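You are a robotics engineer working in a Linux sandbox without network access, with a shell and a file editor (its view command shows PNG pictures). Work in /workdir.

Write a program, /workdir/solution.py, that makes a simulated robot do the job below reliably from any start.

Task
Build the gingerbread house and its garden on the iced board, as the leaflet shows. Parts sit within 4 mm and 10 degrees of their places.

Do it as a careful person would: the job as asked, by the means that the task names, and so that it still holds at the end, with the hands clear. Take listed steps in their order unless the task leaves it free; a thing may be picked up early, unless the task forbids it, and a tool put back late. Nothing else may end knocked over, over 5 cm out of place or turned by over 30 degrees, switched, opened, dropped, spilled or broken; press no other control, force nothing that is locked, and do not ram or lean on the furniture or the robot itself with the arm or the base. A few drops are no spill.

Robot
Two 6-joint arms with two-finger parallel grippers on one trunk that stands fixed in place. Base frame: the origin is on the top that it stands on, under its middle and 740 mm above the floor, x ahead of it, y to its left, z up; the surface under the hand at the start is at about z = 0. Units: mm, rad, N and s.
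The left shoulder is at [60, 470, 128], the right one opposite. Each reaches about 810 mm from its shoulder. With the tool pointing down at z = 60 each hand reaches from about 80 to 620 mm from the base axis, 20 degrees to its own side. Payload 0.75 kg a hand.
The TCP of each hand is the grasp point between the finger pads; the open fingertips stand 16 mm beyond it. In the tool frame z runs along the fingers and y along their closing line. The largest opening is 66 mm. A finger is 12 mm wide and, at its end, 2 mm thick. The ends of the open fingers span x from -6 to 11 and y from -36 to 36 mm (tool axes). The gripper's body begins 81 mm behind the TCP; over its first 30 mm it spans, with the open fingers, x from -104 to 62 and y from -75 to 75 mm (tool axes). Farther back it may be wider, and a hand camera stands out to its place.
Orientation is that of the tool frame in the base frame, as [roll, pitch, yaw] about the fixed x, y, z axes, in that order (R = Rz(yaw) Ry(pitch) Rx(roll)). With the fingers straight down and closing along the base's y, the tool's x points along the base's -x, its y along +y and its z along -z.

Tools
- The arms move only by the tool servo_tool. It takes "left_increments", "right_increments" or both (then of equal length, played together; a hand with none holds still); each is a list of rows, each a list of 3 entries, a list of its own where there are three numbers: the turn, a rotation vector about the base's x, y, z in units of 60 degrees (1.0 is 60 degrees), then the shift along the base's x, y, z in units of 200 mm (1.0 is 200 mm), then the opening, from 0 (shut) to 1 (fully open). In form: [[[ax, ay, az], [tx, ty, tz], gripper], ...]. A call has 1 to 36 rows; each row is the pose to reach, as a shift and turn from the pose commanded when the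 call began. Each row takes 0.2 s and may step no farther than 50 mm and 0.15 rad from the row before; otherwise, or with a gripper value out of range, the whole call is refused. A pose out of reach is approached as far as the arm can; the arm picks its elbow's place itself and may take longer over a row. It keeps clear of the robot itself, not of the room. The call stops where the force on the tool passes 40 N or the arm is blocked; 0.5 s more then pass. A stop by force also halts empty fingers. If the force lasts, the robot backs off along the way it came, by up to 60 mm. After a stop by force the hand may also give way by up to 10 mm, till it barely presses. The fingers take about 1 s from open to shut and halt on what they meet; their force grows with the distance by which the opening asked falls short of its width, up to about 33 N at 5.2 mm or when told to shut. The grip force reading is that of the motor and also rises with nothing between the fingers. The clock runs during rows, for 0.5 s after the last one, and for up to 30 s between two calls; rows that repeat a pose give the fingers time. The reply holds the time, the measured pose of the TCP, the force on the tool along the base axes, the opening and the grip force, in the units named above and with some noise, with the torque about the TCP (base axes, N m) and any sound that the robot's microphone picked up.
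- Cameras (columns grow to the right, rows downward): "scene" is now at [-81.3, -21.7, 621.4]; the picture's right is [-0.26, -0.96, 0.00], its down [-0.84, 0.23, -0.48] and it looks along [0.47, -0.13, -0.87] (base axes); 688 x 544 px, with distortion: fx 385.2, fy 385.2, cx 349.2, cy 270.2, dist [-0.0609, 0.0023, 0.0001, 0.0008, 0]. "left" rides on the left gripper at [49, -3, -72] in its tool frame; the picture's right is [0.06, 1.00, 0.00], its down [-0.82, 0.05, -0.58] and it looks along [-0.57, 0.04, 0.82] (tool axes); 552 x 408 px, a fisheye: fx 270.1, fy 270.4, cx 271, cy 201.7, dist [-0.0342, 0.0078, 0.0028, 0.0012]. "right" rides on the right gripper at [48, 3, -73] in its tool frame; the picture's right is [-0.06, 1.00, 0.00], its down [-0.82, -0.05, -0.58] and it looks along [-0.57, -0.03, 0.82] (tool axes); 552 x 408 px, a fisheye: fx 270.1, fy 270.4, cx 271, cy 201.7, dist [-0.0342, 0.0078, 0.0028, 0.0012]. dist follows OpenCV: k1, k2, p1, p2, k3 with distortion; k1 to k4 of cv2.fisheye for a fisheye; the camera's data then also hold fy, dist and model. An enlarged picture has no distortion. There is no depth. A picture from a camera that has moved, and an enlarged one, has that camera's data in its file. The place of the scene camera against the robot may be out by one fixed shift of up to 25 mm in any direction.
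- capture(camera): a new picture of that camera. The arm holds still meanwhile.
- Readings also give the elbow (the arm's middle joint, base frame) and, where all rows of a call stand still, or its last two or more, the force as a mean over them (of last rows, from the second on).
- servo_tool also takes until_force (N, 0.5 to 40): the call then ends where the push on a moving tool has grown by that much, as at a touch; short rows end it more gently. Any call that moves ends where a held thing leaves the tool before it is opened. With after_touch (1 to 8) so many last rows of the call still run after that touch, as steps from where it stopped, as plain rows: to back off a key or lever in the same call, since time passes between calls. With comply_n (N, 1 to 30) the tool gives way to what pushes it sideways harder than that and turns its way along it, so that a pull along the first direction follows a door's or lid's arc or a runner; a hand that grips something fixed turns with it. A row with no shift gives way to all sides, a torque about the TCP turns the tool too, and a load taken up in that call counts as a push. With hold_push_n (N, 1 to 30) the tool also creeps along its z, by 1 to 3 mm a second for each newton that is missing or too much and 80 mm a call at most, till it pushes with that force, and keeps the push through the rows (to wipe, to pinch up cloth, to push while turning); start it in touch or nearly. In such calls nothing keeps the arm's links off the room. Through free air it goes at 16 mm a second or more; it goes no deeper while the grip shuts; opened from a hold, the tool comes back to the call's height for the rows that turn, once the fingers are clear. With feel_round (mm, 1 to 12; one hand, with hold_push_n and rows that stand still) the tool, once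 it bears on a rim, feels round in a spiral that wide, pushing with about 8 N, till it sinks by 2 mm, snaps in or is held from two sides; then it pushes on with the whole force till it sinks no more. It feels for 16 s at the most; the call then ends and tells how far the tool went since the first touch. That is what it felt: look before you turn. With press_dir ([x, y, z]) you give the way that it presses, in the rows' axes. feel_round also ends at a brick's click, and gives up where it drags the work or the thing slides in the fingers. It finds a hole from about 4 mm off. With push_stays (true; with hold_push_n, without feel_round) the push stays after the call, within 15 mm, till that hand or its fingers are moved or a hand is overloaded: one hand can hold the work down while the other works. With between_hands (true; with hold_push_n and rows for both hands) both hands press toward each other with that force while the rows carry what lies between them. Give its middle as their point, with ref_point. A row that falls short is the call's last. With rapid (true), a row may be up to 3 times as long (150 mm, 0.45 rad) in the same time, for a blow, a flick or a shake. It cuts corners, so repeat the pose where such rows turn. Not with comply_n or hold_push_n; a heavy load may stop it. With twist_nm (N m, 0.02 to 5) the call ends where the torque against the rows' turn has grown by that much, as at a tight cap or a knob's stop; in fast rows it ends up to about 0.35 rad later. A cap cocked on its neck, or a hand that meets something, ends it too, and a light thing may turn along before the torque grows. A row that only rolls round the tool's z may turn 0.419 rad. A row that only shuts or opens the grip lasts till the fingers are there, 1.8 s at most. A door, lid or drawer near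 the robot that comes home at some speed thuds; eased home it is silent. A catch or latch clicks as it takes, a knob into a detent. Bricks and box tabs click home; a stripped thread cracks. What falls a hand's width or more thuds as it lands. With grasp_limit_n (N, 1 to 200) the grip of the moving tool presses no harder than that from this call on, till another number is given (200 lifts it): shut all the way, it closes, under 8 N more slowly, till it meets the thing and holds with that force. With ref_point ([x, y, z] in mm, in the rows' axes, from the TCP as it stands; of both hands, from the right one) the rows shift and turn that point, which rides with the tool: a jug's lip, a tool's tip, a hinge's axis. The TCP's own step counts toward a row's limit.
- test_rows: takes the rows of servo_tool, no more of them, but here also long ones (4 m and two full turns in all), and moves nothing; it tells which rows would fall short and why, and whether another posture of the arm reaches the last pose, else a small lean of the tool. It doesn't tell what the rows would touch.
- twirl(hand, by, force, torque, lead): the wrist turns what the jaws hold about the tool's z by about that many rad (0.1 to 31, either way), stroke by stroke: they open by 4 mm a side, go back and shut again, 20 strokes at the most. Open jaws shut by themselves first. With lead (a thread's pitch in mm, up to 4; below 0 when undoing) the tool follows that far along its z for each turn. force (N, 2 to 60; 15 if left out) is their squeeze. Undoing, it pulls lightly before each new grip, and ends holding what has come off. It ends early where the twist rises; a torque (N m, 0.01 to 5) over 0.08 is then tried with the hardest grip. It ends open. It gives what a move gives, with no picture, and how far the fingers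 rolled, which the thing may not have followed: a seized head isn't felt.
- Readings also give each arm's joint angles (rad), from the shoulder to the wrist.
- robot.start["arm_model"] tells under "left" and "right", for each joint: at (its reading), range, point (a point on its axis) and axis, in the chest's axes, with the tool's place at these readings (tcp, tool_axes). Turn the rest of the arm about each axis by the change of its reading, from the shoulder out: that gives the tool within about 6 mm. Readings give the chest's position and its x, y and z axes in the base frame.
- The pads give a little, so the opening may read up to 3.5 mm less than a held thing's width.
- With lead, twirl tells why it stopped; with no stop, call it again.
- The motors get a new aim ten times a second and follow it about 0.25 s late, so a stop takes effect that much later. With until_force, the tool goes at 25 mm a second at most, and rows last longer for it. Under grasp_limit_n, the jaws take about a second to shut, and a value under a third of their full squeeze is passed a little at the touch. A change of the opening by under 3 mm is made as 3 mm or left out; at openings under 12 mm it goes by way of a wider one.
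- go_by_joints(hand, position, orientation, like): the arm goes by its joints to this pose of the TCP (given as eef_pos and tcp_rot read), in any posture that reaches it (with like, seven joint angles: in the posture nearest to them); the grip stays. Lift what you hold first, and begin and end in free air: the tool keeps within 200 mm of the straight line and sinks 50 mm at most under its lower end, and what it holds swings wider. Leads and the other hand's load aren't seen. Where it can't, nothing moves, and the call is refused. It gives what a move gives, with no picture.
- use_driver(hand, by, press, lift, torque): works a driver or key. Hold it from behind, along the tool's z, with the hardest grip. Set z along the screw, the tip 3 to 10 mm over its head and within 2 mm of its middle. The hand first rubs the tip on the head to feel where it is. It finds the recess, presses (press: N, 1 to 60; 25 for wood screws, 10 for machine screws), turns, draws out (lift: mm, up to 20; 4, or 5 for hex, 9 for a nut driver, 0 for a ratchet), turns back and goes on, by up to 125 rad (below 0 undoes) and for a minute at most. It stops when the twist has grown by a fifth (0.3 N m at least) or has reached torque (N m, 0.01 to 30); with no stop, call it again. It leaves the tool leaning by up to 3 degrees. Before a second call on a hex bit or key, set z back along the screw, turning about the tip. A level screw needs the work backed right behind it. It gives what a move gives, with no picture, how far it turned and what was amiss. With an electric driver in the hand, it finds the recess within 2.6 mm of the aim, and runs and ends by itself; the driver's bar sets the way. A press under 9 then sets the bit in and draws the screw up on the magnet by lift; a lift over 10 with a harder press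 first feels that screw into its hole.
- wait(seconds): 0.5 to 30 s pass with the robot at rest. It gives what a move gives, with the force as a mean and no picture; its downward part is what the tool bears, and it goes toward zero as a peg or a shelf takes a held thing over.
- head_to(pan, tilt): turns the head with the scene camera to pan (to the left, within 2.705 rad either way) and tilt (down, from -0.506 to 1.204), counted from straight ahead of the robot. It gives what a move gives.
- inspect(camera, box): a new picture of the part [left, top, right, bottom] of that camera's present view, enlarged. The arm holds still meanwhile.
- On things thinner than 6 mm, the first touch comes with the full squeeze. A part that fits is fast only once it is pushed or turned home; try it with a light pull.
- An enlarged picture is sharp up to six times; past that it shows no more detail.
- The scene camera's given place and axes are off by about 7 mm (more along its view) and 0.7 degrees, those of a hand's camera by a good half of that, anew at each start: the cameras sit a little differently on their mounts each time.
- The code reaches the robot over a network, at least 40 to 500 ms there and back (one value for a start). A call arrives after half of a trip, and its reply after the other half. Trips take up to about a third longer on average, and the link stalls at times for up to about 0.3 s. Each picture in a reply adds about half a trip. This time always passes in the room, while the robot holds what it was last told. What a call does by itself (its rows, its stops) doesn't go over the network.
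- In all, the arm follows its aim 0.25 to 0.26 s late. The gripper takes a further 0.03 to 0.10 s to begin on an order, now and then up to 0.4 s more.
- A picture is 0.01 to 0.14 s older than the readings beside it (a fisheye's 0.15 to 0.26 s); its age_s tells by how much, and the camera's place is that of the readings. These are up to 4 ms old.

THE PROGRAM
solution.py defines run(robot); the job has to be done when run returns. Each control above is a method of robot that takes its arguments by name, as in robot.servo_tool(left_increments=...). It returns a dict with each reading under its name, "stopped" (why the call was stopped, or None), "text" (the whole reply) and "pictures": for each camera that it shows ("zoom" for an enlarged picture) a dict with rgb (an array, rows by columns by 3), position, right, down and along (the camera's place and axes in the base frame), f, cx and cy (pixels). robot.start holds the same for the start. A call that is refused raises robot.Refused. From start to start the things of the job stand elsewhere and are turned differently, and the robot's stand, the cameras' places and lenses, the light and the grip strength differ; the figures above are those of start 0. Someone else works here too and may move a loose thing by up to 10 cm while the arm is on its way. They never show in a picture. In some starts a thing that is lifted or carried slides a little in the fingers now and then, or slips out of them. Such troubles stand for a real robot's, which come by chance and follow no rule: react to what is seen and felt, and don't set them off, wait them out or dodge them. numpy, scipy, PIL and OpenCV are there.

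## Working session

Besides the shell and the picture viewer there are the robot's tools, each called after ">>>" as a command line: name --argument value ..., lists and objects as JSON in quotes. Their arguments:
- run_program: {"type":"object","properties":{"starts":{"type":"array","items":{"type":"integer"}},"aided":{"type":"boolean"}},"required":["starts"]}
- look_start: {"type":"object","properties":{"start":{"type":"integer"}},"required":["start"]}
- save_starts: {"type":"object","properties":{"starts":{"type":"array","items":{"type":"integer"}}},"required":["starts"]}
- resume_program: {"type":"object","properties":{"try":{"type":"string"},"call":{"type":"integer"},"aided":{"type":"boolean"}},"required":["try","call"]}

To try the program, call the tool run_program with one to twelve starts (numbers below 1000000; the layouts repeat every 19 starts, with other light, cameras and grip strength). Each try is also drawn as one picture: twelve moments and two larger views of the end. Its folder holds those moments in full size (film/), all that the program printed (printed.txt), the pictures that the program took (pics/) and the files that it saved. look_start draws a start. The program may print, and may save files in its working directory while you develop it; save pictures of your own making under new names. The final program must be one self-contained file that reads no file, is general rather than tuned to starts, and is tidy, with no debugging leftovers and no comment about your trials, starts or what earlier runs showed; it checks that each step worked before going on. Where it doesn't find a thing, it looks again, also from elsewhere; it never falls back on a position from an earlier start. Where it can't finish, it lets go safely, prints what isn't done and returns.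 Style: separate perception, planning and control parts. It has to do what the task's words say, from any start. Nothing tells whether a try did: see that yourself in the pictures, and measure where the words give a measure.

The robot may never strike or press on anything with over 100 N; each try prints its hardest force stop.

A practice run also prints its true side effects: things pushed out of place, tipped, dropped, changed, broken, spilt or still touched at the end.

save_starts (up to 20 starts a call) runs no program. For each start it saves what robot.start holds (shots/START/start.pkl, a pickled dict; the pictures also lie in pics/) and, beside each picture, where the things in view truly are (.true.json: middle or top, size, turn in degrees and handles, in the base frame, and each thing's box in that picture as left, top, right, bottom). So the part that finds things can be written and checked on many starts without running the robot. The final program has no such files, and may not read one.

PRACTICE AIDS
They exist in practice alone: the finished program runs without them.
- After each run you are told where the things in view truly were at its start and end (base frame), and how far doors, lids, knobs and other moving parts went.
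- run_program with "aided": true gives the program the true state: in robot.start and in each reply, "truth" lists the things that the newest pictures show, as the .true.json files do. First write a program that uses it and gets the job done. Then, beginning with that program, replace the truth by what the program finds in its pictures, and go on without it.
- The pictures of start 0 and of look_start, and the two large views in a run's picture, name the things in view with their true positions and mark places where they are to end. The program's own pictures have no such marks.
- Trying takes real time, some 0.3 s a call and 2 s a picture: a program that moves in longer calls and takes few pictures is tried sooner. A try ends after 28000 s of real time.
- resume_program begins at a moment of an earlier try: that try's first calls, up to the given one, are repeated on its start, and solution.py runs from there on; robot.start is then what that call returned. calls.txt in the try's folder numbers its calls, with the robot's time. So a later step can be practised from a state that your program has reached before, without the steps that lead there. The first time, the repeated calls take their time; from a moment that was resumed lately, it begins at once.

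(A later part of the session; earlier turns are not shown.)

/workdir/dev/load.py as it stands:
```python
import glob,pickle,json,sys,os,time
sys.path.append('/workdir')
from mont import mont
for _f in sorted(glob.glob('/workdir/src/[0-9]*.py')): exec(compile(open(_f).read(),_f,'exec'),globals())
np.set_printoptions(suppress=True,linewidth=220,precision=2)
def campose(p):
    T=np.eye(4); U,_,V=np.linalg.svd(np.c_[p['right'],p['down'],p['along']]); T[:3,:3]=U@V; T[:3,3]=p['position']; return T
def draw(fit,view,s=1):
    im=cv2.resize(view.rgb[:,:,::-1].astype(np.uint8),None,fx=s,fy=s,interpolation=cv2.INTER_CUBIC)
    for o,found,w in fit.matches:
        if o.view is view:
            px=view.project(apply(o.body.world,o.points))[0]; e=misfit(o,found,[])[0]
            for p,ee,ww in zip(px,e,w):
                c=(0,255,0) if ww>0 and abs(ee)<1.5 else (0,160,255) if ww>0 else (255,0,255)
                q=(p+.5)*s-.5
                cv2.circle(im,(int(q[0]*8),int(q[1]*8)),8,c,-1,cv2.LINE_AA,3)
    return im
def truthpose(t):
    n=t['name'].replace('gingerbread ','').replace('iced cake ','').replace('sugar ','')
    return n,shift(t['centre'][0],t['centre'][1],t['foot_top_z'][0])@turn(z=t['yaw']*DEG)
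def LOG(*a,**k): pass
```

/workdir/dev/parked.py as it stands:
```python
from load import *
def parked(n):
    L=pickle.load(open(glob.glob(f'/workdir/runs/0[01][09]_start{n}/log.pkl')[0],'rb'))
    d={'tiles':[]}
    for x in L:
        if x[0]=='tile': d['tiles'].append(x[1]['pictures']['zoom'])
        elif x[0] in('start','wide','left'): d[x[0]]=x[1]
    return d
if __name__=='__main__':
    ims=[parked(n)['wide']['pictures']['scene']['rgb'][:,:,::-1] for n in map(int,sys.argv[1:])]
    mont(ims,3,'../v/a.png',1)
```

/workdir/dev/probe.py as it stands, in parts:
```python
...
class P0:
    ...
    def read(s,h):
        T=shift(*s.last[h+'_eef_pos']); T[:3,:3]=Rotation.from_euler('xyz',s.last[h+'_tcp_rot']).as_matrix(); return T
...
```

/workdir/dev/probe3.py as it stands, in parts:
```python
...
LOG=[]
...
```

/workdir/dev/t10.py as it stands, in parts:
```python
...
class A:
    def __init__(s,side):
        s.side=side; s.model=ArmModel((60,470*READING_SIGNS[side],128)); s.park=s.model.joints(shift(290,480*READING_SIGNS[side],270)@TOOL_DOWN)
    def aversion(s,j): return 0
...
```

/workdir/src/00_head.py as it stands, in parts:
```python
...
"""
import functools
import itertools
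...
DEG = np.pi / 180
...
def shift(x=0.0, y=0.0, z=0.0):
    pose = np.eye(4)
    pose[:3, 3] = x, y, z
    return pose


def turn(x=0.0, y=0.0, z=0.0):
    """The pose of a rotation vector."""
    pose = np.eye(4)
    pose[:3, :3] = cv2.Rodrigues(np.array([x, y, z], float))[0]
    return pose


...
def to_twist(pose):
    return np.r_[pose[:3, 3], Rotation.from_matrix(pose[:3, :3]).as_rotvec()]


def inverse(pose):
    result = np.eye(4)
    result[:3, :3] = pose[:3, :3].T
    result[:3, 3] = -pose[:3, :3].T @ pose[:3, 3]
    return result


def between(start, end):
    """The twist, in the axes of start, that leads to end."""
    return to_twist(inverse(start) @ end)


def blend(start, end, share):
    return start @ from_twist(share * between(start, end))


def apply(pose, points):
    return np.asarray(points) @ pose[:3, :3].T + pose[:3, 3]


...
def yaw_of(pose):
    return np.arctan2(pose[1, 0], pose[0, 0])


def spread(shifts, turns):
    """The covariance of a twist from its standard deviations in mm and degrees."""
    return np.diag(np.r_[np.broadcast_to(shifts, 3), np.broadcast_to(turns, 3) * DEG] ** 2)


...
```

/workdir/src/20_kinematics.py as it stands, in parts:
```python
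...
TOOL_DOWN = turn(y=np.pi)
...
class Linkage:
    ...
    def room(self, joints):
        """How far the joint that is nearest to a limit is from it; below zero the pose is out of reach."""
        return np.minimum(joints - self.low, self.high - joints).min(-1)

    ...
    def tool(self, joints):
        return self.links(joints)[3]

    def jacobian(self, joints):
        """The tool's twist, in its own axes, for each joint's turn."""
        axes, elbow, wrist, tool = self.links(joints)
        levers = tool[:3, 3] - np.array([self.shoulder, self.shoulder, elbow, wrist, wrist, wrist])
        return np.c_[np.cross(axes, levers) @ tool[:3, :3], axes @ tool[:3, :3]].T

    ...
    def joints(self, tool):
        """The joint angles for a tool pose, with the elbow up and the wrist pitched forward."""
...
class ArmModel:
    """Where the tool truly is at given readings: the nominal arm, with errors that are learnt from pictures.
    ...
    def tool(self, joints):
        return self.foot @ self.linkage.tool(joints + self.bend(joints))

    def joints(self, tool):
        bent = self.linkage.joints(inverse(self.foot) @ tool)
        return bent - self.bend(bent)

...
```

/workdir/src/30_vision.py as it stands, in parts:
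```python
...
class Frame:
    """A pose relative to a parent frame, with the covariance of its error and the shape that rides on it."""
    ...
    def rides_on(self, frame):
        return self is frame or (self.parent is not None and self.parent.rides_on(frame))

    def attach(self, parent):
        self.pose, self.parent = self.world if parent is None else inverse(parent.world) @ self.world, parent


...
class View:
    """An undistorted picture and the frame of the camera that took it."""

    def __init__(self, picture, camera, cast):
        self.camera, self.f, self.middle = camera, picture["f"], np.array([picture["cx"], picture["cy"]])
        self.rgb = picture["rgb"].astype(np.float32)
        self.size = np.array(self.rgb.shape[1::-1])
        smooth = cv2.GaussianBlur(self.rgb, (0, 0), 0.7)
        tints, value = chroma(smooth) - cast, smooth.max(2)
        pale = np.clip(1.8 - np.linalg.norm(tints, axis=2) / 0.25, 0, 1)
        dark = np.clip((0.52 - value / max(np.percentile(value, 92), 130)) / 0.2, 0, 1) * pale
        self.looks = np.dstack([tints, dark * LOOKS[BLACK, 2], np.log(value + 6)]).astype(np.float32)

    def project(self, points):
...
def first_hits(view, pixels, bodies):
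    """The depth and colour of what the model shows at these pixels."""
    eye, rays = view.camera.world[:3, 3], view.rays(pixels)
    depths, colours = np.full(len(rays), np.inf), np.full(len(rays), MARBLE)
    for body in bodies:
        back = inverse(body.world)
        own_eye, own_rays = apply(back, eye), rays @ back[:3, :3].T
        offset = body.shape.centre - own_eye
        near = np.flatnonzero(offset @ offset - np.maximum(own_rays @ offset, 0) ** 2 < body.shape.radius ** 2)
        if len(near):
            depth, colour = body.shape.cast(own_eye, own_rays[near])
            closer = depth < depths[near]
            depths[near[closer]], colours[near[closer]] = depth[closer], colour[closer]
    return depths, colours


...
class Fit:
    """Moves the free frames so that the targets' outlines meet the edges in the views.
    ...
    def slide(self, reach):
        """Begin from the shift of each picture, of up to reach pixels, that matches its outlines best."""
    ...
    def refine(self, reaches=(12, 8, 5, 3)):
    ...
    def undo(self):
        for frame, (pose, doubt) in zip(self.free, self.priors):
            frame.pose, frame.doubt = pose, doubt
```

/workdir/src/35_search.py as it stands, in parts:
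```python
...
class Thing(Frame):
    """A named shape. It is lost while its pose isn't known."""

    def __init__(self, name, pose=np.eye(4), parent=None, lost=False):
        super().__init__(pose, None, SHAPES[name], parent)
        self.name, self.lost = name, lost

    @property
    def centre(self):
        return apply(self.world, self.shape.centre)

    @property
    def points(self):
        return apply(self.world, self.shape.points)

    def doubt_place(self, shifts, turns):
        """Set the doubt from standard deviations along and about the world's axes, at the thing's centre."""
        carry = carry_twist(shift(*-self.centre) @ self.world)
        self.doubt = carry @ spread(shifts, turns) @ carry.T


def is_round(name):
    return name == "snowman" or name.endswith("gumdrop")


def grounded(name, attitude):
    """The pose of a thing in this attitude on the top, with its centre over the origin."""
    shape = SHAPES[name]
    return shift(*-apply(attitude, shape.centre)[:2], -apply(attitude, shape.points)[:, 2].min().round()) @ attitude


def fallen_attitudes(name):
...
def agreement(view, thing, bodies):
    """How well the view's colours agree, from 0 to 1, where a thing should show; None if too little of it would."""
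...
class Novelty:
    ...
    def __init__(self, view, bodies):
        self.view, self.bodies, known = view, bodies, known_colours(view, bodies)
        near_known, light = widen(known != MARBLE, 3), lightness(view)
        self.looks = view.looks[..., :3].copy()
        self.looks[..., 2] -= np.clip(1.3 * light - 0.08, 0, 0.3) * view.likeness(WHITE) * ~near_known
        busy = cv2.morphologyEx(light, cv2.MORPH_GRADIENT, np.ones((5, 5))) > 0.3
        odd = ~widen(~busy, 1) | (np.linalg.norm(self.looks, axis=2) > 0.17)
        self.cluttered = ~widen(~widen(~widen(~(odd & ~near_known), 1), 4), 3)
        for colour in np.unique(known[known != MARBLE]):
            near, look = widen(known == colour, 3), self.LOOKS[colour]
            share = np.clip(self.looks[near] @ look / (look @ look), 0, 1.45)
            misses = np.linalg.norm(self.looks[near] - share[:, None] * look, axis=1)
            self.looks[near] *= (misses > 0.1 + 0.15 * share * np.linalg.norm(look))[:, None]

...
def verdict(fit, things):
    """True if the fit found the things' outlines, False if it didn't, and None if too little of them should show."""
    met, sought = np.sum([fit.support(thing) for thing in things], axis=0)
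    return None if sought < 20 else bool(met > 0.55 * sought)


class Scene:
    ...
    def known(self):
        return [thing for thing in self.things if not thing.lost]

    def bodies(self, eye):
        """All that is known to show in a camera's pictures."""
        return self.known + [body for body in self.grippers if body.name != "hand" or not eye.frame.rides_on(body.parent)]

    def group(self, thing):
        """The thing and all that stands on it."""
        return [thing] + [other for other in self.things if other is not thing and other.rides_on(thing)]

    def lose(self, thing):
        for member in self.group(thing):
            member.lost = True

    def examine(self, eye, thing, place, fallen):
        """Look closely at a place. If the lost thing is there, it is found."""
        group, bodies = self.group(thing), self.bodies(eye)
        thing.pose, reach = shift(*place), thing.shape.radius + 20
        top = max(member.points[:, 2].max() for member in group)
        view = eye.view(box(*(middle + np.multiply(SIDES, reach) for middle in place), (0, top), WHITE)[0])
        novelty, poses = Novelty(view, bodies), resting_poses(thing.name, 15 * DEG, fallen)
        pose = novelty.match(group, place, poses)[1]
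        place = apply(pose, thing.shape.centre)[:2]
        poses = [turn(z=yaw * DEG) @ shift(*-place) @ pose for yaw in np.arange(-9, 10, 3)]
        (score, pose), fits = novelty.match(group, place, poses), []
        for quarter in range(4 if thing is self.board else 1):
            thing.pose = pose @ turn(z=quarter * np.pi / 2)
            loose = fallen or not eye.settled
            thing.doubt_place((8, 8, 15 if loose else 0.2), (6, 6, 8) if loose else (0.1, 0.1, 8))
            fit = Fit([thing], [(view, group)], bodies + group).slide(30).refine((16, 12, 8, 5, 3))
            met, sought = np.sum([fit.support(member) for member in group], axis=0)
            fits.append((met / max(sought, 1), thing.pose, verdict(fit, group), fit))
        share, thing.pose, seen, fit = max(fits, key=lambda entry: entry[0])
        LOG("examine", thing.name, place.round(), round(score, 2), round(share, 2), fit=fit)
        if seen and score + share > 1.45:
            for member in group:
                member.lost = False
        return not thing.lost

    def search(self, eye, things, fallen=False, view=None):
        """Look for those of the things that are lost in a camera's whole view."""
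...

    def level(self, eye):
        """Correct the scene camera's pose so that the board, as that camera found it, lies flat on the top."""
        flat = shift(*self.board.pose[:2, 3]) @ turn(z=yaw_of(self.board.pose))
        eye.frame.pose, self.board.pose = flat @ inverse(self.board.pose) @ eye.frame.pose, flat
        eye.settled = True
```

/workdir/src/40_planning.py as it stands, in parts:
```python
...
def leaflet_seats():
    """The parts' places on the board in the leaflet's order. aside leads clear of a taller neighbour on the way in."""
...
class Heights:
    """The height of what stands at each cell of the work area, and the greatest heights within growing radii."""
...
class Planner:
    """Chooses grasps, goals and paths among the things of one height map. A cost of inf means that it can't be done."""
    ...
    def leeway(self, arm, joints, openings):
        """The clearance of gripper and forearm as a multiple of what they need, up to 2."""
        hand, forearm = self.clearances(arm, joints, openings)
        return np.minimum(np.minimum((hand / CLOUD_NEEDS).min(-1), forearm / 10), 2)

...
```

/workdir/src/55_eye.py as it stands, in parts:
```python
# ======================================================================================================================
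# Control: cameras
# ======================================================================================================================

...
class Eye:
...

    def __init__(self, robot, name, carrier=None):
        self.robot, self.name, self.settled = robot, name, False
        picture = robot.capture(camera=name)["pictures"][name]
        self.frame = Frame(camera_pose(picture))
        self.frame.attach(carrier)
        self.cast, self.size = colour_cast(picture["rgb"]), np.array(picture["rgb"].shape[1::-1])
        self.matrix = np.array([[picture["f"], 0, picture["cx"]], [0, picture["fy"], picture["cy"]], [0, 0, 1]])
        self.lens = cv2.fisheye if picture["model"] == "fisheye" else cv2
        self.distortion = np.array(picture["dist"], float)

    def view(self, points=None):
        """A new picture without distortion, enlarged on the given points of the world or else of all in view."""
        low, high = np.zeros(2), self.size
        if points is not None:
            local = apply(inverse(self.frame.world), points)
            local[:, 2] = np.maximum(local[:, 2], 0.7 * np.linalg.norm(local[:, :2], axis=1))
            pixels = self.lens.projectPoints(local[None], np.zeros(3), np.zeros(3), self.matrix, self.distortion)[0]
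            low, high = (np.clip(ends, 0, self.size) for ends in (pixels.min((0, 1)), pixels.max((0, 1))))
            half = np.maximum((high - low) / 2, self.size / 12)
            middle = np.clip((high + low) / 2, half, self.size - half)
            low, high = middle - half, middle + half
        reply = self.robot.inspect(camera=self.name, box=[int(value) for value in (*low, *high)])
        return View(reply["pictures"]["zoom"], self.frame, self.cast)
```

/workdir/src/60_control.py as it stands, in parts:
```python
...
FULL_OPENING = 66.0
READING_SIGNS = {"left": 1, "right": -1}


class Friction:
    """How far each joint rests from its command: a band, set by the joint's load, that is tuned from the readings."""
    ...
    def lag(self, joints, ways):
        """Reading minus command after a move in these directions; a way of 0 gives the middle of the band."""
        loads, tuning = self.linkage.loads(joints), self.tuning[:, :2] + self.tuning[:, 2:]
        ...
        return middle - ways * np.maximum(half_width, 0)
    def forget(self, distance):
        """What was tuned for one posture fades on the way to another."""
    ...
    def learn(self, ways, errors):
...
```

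```bash
cd /workdir/dev && cat > t11.py <<'E'
exec(open('t10.py').read().split("for n in map")[0])
import itertools
for n in range(19):
    things,cl=pickle.load(open(f'/tmp/scene{n}.pkl','rb')); T=things[0][1]; print(n,T[:2,3].round(),round(yaw_of(T)/DEG),end='; ')
print()
O=[(d,t,r) for d in range(0,360,10) for t in range(0,76,5) for r in range(0,360,10) if t or not d]
R=np.array([turn(z=d*DEG)@turn(y=t*DEG)@turn(z=r*DEG)@TOOL_DOWN@shift(*-PAD) for d,t,r in O]); O=np.array(O)
roll=np.arcsin(np.abs(R[:,2,1]))/DEG
for n,dx,dyaw in ((2,0,0),(9,0,0),(2,40,0),(9,40,0),(2,0,20),(9,0,20)):
    things,cl=pickle.load(open(f'/tmp/scene{n}.pkl','rb')); B=shift(dx)@things[0][1]@turn(z=dyaw*DEG)
    placed=[Thing('board',B)]+[Thing('pedestal',shift(60,470*s)) for s in SIDES]+[Thing('mast')]
    for seat in leaflet_seats():
        G=B@seat.pose
        if 'gumdrop' in seat.name:
            P=Planner(Heights(np.zeros(Heights.SIZE,np.float32),placed),arms); out=''
            for a in arms:
                T=shift(*G[:3,3]+(0,0,11))@R; q=a.model.joints(T); ok=np.flatnonzero((a.model.linkage.room(q)>.01)&(roll<21))
                lw=np.concatenate([P.leeway(a,q[ok[i:i+1000]],np.full(len(ok[i:i+1000]),23.)) for i in range(0,len(ok),1000)]+[[]])
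                for rm in (3,11,21):
                    c=np.flatnonzero(roll[ok]<rm)
                    if len(c): b=c[lw[c].argmax()]; out+=' %s%d:%.1f'%(a.side[0],rm,max(lw[b],-1))+(str(O[ok[b]]) if lw[b]>0 and rm!=11 else '')
            if 'green' not in seat.name or dx+dyaw==0: print(n,dx,dyaw,seat.label[:12],G[:2,3].round(),out)
        placed.append(Thing(seat.name,G))
E
python t11.py
```

```text
0 [ 342. -131.] 87; 1 [398. -47.] -90; 2 [ 194. -144.] -93; 3 [391. -45.] -89; 4 [358. -37.] -89; 5 [391. -83.] -87; 6 [376. -37.] -86; 7 [369.  20.] -93; 8 [368. -36.] -92; 9 [209. -47.] -91; 10 [405. -33.] -89; 11 [383.  62.] -91; 12 [392. -49.] -91; 13 [372.  70.] -91; 14 [313. -98.] -87; 15 [387. -86.] -84; 16 [370. -85.] -90; 17 [366. -23.] -91; 18 [364. -38.] -90; 
2 0 0 left red gum [ 170. -117.]  l3:-1.0 l11:-1.0 l21:-1.0 r3:-1.0 r11:-1.0 r21:-1.0
2 0 0 right red gu [ 167. -169.]  l3:-1.0 l11:-1.0 l21:-1.0 r3:-1.0 r11:-0.2 r21:1.0[240  20 300]
2 0 0 left yellow  [ 137. -115.]  l3:-1.0 l11:-1.0 l21:-1.0 r3:0.3[ 30   5 340] r11:0.3 r21:0.3[ 30   5 340]
2 0 0 right yellow [ 134. -167.]  l3:-1.0 l11:-1.0 l21:-1.0 r3:1.6[260  25 180] r11:2.0 r21:2.0[260  25 190]
2 0 0 left green g [ 104. -114.]  l3:-1.0 l11:-1.0 l21:0.2[ 60  45 200] r3:0.8[320  15 170] r11:0.8 r21:1.2[290  25 210]
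2 0 0 right green  [ 101. -165.]  l3:-1.0 l11:-1.0 l21:-1.0 r3:1.8[280  30   0] r11:1.8 r21:2.0[300  15 290]
9 0 0 left red gum [183. -20.]  l3:-1.0 l11:-1.0 l21:-1.0 r3:-1.0 r11:-1.0 r21:-1.0
9 0 0 right red gu [182. -72.]  l3:-1.0 l11:-1.0 l21:-1.0 r3:-1.0 r11:-0.5 r21:0.7[250  20 290]
9 0 0 left yellow  [150. -20.]  l3:0.7[80 25  0] l11:0.7 l21:0.7[80 25  0] r3:-0.4 r11:-0.4 r21:-0.4
9 0 0 right yellow [149. -72.]  l3:-1.0 l11:-1.0 l21:-1.0 r3:1.4[270  20   0] r11:1.4 r21:1.4[270  20   0]
9 0 0 left green g [117. -19.]  l3:0.3[60 30  0] l11:0.5 l21:0.6[ 70  35 330] r3:0.4[310  20 180] r11:0.4 r21:0.4[290  30 220]
9 0 0 right green  [116. -71.]  l3:-1.0 l11:-1.0 l21:-0.2 r3:1.8[280  30   0] r11:1.8 r21:1.8[280  30   0]
2 40 0 left red gum [ 210. -117.]  l3:-1.0 l11:-1.0 l21:-1.0 r3:-0.1 r11:0.7 r21:0.7[150  15  40]
2 40 0 right red gu [ 207. -169.]  l3:-1.0 l11:-1.0 l21:-1.0 r3:0.7[210  25   0] r11:1.2 r21:1.5[210  25 320]
2 40 0 left yellow  [ 177. -115.]  l3:0.7[ 80  25 180] l11:0.7 l21:0.7[ 80  25 180] r3:1.4[110  10 350] r11:1.4 r21:1.6[100  15 110]
2 40 0 right yellow [ 174. -167.]  l3:-1.0 l11:-1.0 l21:-1.0 r3:2.0[220  15 190] r11:2.0 r21:2.0[190  10  50]
9 40 0 left red gum [223. -20.]  l3:-1.0 l11:0.3 l21:0.4[140  15  50] r3:-1.0 r11:-0.4 r21:-0.4
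9 40 0 right red gu [222. -72.]  l3:-1.0 l11:-1.0 l21:-1.0 r3:0.2[170  15 350] r11:1.2 r21:1.3[220  20 310]
9 40 0 left yellow  [190. -20.]  l3:1.2[110  10 170] l11:1.6 l21:1.6[110  20 290] r3:1.3[190   5 190] r11:1.3 r21:1.3[190   5 190]
9 40 0 right yellow [189. -72.]  l3:0.4[320   5  30] l11:0.5 l21:0.7[100  30 210] r3:2.0[230  15  10] r11:2.0 r21:2.0[210  10 130]
2 0 20 left red gum [ 162. -127.]  l3:-1.0 l11:-1.0 l21:-1.0 r3:-1.0 r11:-1.0 r21:-1.0
2 0 20 right red gu [ 177. -177.]  l3:-1.0 l11:-1.0 l21:-1.0 r3:0.7[230  25   0] r11:1.1 r21:1.4[230  25 140]
2 0 20 left yellow  [ 130. -137.]  l3:-1.0 l11:-1.0 l21:-1.0 r3:1.0[270  45 180] r11:1.0 r21:1.0[270  45 180]
2 0 20 right yellow [ 145. -186.]  l3:-1.0 l11:-1.0 l21:-1.0 r3:2.0[250  20 180] r11:2.0 r21:2.0[240  15  80]
9 0 20 left red gum [176. -31.]  l3:-1.0 l11:-1.0 l21:-1.0 r3:-1.0 r11:-1.0 r21:-1.0
9 0 20 right red gu [193. -80.]  l3:-1.0 l11:-1.0 l21:-1.0 r3:0.1[240  30   0] r11:0.7 r21:1.4[240  25 140]
9 0 20 left yellow  [145. -41.]  l3:-1.0 l11:-1.0 l21:-1.0 r3:0.9[270  30   0] r11:1.2 r21:1.2[270  30 150]
9 0 20 right yellow [161. -91.]  l3:-1.0 l11:-1.0 l21:-1.0 r3:2.0[260  20 180] r11:2.0 r21:2.0[250  15  30]
```

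```bash
cd /workdir && python - <<'E'
s=open('src/30_vision.py').read()
s=s.replace('''    """An undistorted picture and the frame of the camera that took it."""

    def __init__(self, picture, camera, cast):
        self.camera, self.f, self.middle = camera, picture["f"], np.array([picture["cx"], picture["cy"]])
''','''    """An undistorted picture and the frame of the camera that took it. The camera doesn't see its own mount."""

    def __init__(self, picture, camera, cast, mount=None):
        self.camera, self.mount = camera, mount
        self.f, self.middle = picture["f"], np.array([picture["cx"], picture["cy"]])
''')
s=s.replace("        if len(near):\n            depth","        if len(near) and body is not view.mount:\n            depth")
open('src/30_vision.py','w').write(s)

s=open('src/55_eye.py').read()
s=s.replace("def __init__(self, robot, name, carrier=None):\n        self.robot, self.name, self.settled = robot, name, False","def __init__(self, robot, name, mount=None):\n        self.robot, self.name, self.mount, self.settled = robot, name, mount, False")
s=s.replace("self.frame.attach(carrier)","self.frame.attach(mount)").replace("self.frame, self.cast)","self.frame, self.cast, self.mount)")
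open('src/55_eye.py','w').write(s)

s=open('src/35_search.py').read()
s=s.replace('''    def bodies(self, eye):
        """All that is known to show in a camera's pictures."""
        return self.known + [body for body in self.grippers if body.name != "hand" or not eye.frame.rides_on(body.parent)]
''','''    @property
    def bodies(self):
        return self.known + self.grippers
''').replace("self.bodies(eye)","self.bodies")
s=s.replace('''    def examine(self, eye''','''    def confirm(self, eye, thing):
        """Look closely at a known thing and correct its pose. It is lost if it should show there and doesn't."""
        targets = [member for member in self.group(thing) if not member.lost]
        view = eye.view(surroundings(np.concatenate([target.points for target in targets]), 15))
        thing.doubt_place(*thing.play(3))
        fit = Fit([thing], [(view, targets)], self.bodies).slide(25).refine()
        seen = verdict(fit, targets)
        LOG("confirm", thing.name, seen, fit=fit)
        if not seen:
            fit.undo()
        if seen is False:
            self.lose(thing)
        return seen

    def examine(self, eye''')
s=s.replace('''        self.doubt = carry @ spread(shifts, turns) @ carry.T

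''','''        self.doubt = carry @ spread(shifts, turns) @ carry.T

    def play(self, size):
        """The doubt of a thing at rest whose place is unsure by about this many mm and degrees."""
        steady = self.parent is None and self.pose[2, 2] > 0.9999 and abs(self.pose[2, 3]) < 1
        return ((size, size, 0.2), (0.1, 0.1, size)) if steady else ((size, size, size / 2), size)


def surroundings(points, margin):
    """The corners of a box round the points that is wider by the margin."""
    return box(*zip(points.min(0) - (margin, margin, 0), points.max(0) + (margin, margin, margin / 2)), WHITE)[0]

''')
s=s.replace('''        if seen and score + share > 1.45:''','''        if seen and score + share > 1.45:''')
s=s.replace('''        for member in self.group(thing):
            member.lost = True
''','''        thing.attach(None)
        for member in self.group(thing):
            member.lost = True
''')
s=s.replace('''    def level(self, eye):''','''    def review(self, eye, view):
        """Check that the known things are still where they were, and search for those that are lost."""
        for thing in self.known:
            share = None if thing.lost else agreement(view, thing, self.bodies)
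            LOG("agreement", thing.name, share)
            if share is not None and share < 0.8:
                self.confirm(eye, thing)
        self.search(eye, [thing for thing in self.things if thing.parent is None], view=view)

    def level(self, eye):''')
open('src/35_search.py','w').write(s)

s=open('src/60_control.py').read()
s=s.replace('''# Control
''','''# Control: arms
''').replace('''READING_SIGNS = {"left": 1, "right": -1}
''','''ARM_SIDES = {"left": 1, "right": -1}
BRISK, STEADY, SLOW, GENTLE = 42.0, 32.0, 9.0, 3.0


class Setback(Exception):
    """A step didn't work. The job then takes stock and tries again."""
''')
s+='''

class Arm:
    """One arm. Its tool frame follows the readings through the arm's model and a correction from the latest look."""

    READING_WEIGHT = np.linalg.inv(spread(0.12, 0.05))
    JOINT_WEIGHT = np.eye(6) / 0.00055 ** 2

    def __init__(self, robot, side):
        self.robot, self.side, self.sign = robot, side, ARM_SIDES[side]
        self.model = ArmModel((60, 470 * self.sign, 128))
        self.linkage, self.friction = self.model.linkage, Friction(self.model.linkage)
        self.home = self.linkage.joints(shift(290, 480 * self.sign, 270) @ TOOL_DOWN)
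        self.tool, self.correction = Frame(np.eye(4)), np.eye(4)
        self.hand = Thing("hand", parent=self.tool)
        self.fingers = [Thing(f"finger {side}", parent=self.tool) for side in SIDES]
        self.opening, self.cargo, self.eye, self.mishaps = FULL_OPENING, None, None, []
        self.read(robot.start)
        self.anchor()

    def read(self, reply):
        pose = shift(*reply[f"{self.side}_eef_pos"])
        pose[:3, :3] = Rotation.from_euler("xyz", reply[f"{self.side}_tcp_rot"]).as_matrix()
        joints = np.delete(reply[f"{self.side}_joint angles"], 2) * np.where([1, 0, 0, 1, 0, 1], -self.sign, 1)
        slopes = self.linkage.jacobian(joints)
        pull = slopes.T @ self.READING_WEIGHT @ between(self.linkage.tool(joints), pose)
        self.joints = joints + np.linalg.solve(self.JOINT_WEIGHT + slopes.T @ self.READING_WEIGHT @ slopes, pull)
        self.width = reply[f"{self.side}_grip_width"]
        self.correct(self.correction)
        for side, finger in zip(SIDES, self.fingers):
            finger.pose = shift(y=side * self.width / 2)

    def correct(self, correction):
        self.correction, self.tool.pose = correction, self.model.tool(self.joints) @ correction

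    def trust_look(self):
        """Keep the tool's pose that a fit has given, for the moves near by."""
        self.correct(inverse(self.model.tool(self.joints)) @ self.tool.pose)

    def joints_for(self, tool):
        return self.model.joints(tool @ inverse(self.correction))

    def aversion(self, joints):
        """The cost of postures near those in which something went wrong."""
        return sum(1.5 * np.exp(-((joints - mishap) ** 2).sum(-1) / 0.25 ** 2) for mishap in self.mishaps)

    def anchor(self):
        """Command the pose in which the arm rests, so that the command is known."""
        self.command = self.joints - self.friction.lag(self.joints, np.zeros(6))
        pose = self.linkage.tool(self.command)
        with contextlib.suppress(self.robot.Refused):
            self.read(self.robot.go_by_joints(hand=self.side, position=pose[:3, 3].tolist(),
                                              orientation=Rotation.from_matrix(pose[:3, :3]).as_euler("xyz").tolist()))

    def send(self, commands, **options):
        start = self.linkage.tool(self.command)
        rows = [[(to_twist(pose @ inverse(start))[3:] / (60 * DEG)).tolist(),
                 ((pose - start)[:3, 3] / 200).tolist(), self.opening / FULL_OPENING]
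                for pose in self.linkage.tool(np.array(commands))]
        reply = self.robot.servo_tool(**{f"{self.side}_increments": rows}, **options)
        self.command = commands[-1]
        self.read(reply)
        if reply["stopped"] or "out of reach" in reply["text"]:
            self.mishaps.append(self.joints)
            self.anchor()
            raise Setback(f"the {self.side} arm was stopped: {reply['stopped'] or 'out of reach'}")

    def steps(self, corners, pace):
        """Joint angles after the first corner and through the others, at most pace mm apart."""
        path = []
        for start, end in zip(corners, corners[1:]):
            poses = self.linkage.tool(np.linspace(start, end, 13))
            moves = np.linalg.norm([between(*pair).reshape(2, 3) for pair in zip(poses, poses[1:])], axis=2).max(0)
            path += list(np.linspace(start, end, int(12 * max(moves * (1, 340)) / pace) + 2)[1:])
        return path

    def follow(self, legs, pace, touching=False):
        """Go through legs of joint angles, with a pause after each. The commands lead the joints by their friction."""
        path = [self.joints]
        for leg in legs:
            path += self.steps([path[-1], *leg], pace) + [leg[-1]]
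        self.friction.forget((np.abs(path[-1] - path[0]) * [1, 1, 1, 1, 1, 0.3]).max())
        resting, ways, commands = self.joints, np.zeros(6), [self.command]
        for joints in path[1:-1]:
            moving = np.abs(joints - resting) > 0.0009
            ways = np.where(moving, np.sign(joints - resting), ways)
            slack = moving * (resting - self.friction.lag(resting, ways) - commands[-1])
            if np.abs(slack).max() > 0.008:
                commands.append(commands[-1] + 0.8 * slack)
            resting = np.where(moving, joints, resting)
            commands.append(np.where(ways, resting - self.friction.lag(joints, ways), commands[-1]))
        commands = self.steps(commands, 48)
        for first in range(0, len(commands), 36):
            self.send(commands[first:first + 36])
        if not touching:
            self.friction.learn(ways, self.joints - resting)

    def glide(self, tools, pace, touching=False):
        """Go in straight lines through these poses of the tool."""
        legs = []
        for start, end in zip([self.tool.pose, *tools], tools):
            count = int(np.linalg.norm((end - start)[:3, 3]) / pace) + 2
            legs.append(self.joints_for(np.array([blend(start, end, share) for share in np.linspace(0, 1, count)[1:]])))
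        if self.linkage.room(np.concatenate(legs)).min() < min(self.linkage.room(self.joints), 0) - 0.01:
            self.mishaps.append(self.joints)
            raise Setback(f"the {self.side} arm can't reach on from here")
        self.follow(legs, 1.5 * pace, touching)

    def miss(self, tool, point):
        """How far a point that rides on the tool is from where it would be at this pose, in the tool's axes."""
        return apply(inverse(tool) @ self.tool.pose, point) - point

    def settle(self, tool, point, slack):
        """Correct the tool's pose until the point is within the slack of its place."""
        for _ in range(3):
            if np.linalg.norm(self.miss(tool, point) / slack) > 1:
                self.glide([tool], GENTLE)
        LOG("settle", self.side, self.miss(tool, point))

    def grip(self, opening, force=200):
        self.opening = min(opening, FULL_OPENING)
        self.send([self.command], grasp_limit_n=force)
'''
open('src/60_control.py','w').write(s)
s=open('src/00_head.py').read()
s=s.replace("import functools","import contextlib\nimport functools")
open('src/00_head.py','w').write(s)
E
sed -i 's/READING_SIGNS/ARM_SIDES/g' dev/t10.py dev/probe3.py
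grep -n "text\b" dev/*.py | head -5; python - <<'E'
import pickle
L=pickle.load(open('/workdir/runs/007_start14/log.pkl','rb'))
for n,k,r,q in L[3:6]: print(n,k.keys(),r['text'][:700],'\n')
zs=[(k['camera'],k['box'],r['pictures']['zoom']['rgb'].shape,round(r['pictures']['zoom']['f']),round(r['pictures']['zoom']['cx'])) for n,k,r,q in L if n=='inspect']
print(set(map(str,zs[:14])))
E
```

```text
dev/armdata.py:13:                    if n=='servo_tool' and h+'_increments' in k and 'out of reach' not in r['text']: H.append(dict(f=f,h=h,hist=hist[h][-6:],force=r[h+'_contact_force']))
dev/cal_board.py:15:print(P.text(True))
dev/cal_finger.py:24:print(P.text(True))
dev/cal_parts.py:30:print(P.text(True))
dev/calib.py:52:    def text(s,sd=False):
servo_tool dict_keys(['left_increments', 'tag']) time_s: 3.5
left_eef_pos: [304.2, 400.3, 244.1]
left_tcp_rot: [3.138, -0.017, 3.138]
left_contact_force: [5.8, -1.0, 2.4]
left_wrist_torque: [-0.04, -0.19, -0.03]
left_grip_width: 66.0
left_finger_force: 0.2
left_joint angles: [0.278, -0.333, 0.0, 1.862, 0.002, 1.632, 0.274]
left_elbow: [20.1, 481.9, 431.1]
right_eef_pos: [338.5, -476.6, 343.4]
right_tcp_rot: [-3.14, -0.01, 3.14]
right_contact_force: [0.3, 0.2, 1.7]
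right_wrist_torque: [0.05, -0.03, 0.01]
right_grip_width: 66.0
right_finger_force: 0.0
right_joint angles: [-0.023, -0.192, 0.0, 1.391, -0.003, 1.955, -0.023]
right_elbow: [60.9, -470.2, 434.0]
left joints allow a turn about the tool's z of: [3.316, -2.618]
chest position: [-0.0, 

servo_tool dict_keys(['right_increments', 'tag']) time_s: 5.0
left_eef_pos: [303.9, 400.2, 244.0]
left_tcp_rot: [3.138, -0.019, 3.138]
left_contact_force: [5.5, -1.8, 1.3]
left_wrist_torque: [-0.01, -0.2, -0.02]
left_grip_width: 66.0
left_finger_force: 0.1
left_joint angles: [0.278, -0.335, 0.0, 1.864, 0.002, 1.632, 0.274]
left_elbow: [19.0, 482.1, 431.0]
right_eef_pos: [302.9, -450.6, 244.5]
right_tcp_rot: [-3.136, -0.029, -3.138]
right_contact_force: [5.3, -0.5, 3.7]
right_wrist_torque: [0.02, 0.22, 0.04]
right_grip_width: 66.0
right_finger_force: 0.0
right_joint angles: [0.082, -0.36, 0.0, 1.883, -0.003, 1.649, 0.077]
right_elbow: [10.1, -474.0, 429.9]
right joints allow a turn about the tool's z of: [2.967, -3.142]
chest position: [-0.0 

inspect dict_keys(['camera', 'box', 'tag']) 4.15 times; it has an f, cx and cy of its own 

{"('scene', [225, 140, 348, 237], (541, 688, 3), 1816, 692)", "('scene', [442, 194, 523, 258], (541, 688, 3), 2733, -763)", "('scene', [462, 174, 507, 210], (541, 688, 3), 4545, -1525)", "('scene', [244, 205, 332, 275], (541, 688, 3), 2555, 816)", "('scene', [210, 213, 273, 263], (541, 688, 3), 3552, 1502)", "('scene', [437, 175, 523, 243], (541, 688, 3), 2570, -679)", "('scene', [141, 253, 260, 346], (541, 688, 3), 1839, 1182)", "('scene', [332, 322, 392, 369], (541, 688, 3), 3803, 197)", "('scene', [223, 153, 350, 253], (541, 688, 3), 1771, 683)", "('scene', [315, 190, 479, 319], (541, 688, 3), 1385, 142)", "('scene', [435, 162, 519, 228], (541, 688, 3), 2628, -678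)", "('scene', [486, 262, 562, 321], (541, 688, 3), 2861, -1184)", "('left', [130, 20, 420, 230], (552, 552, 3), 367, 266)", "('scene', [215, 251, 333, 345], (541, 688, 3), 1896, 777)"}
```

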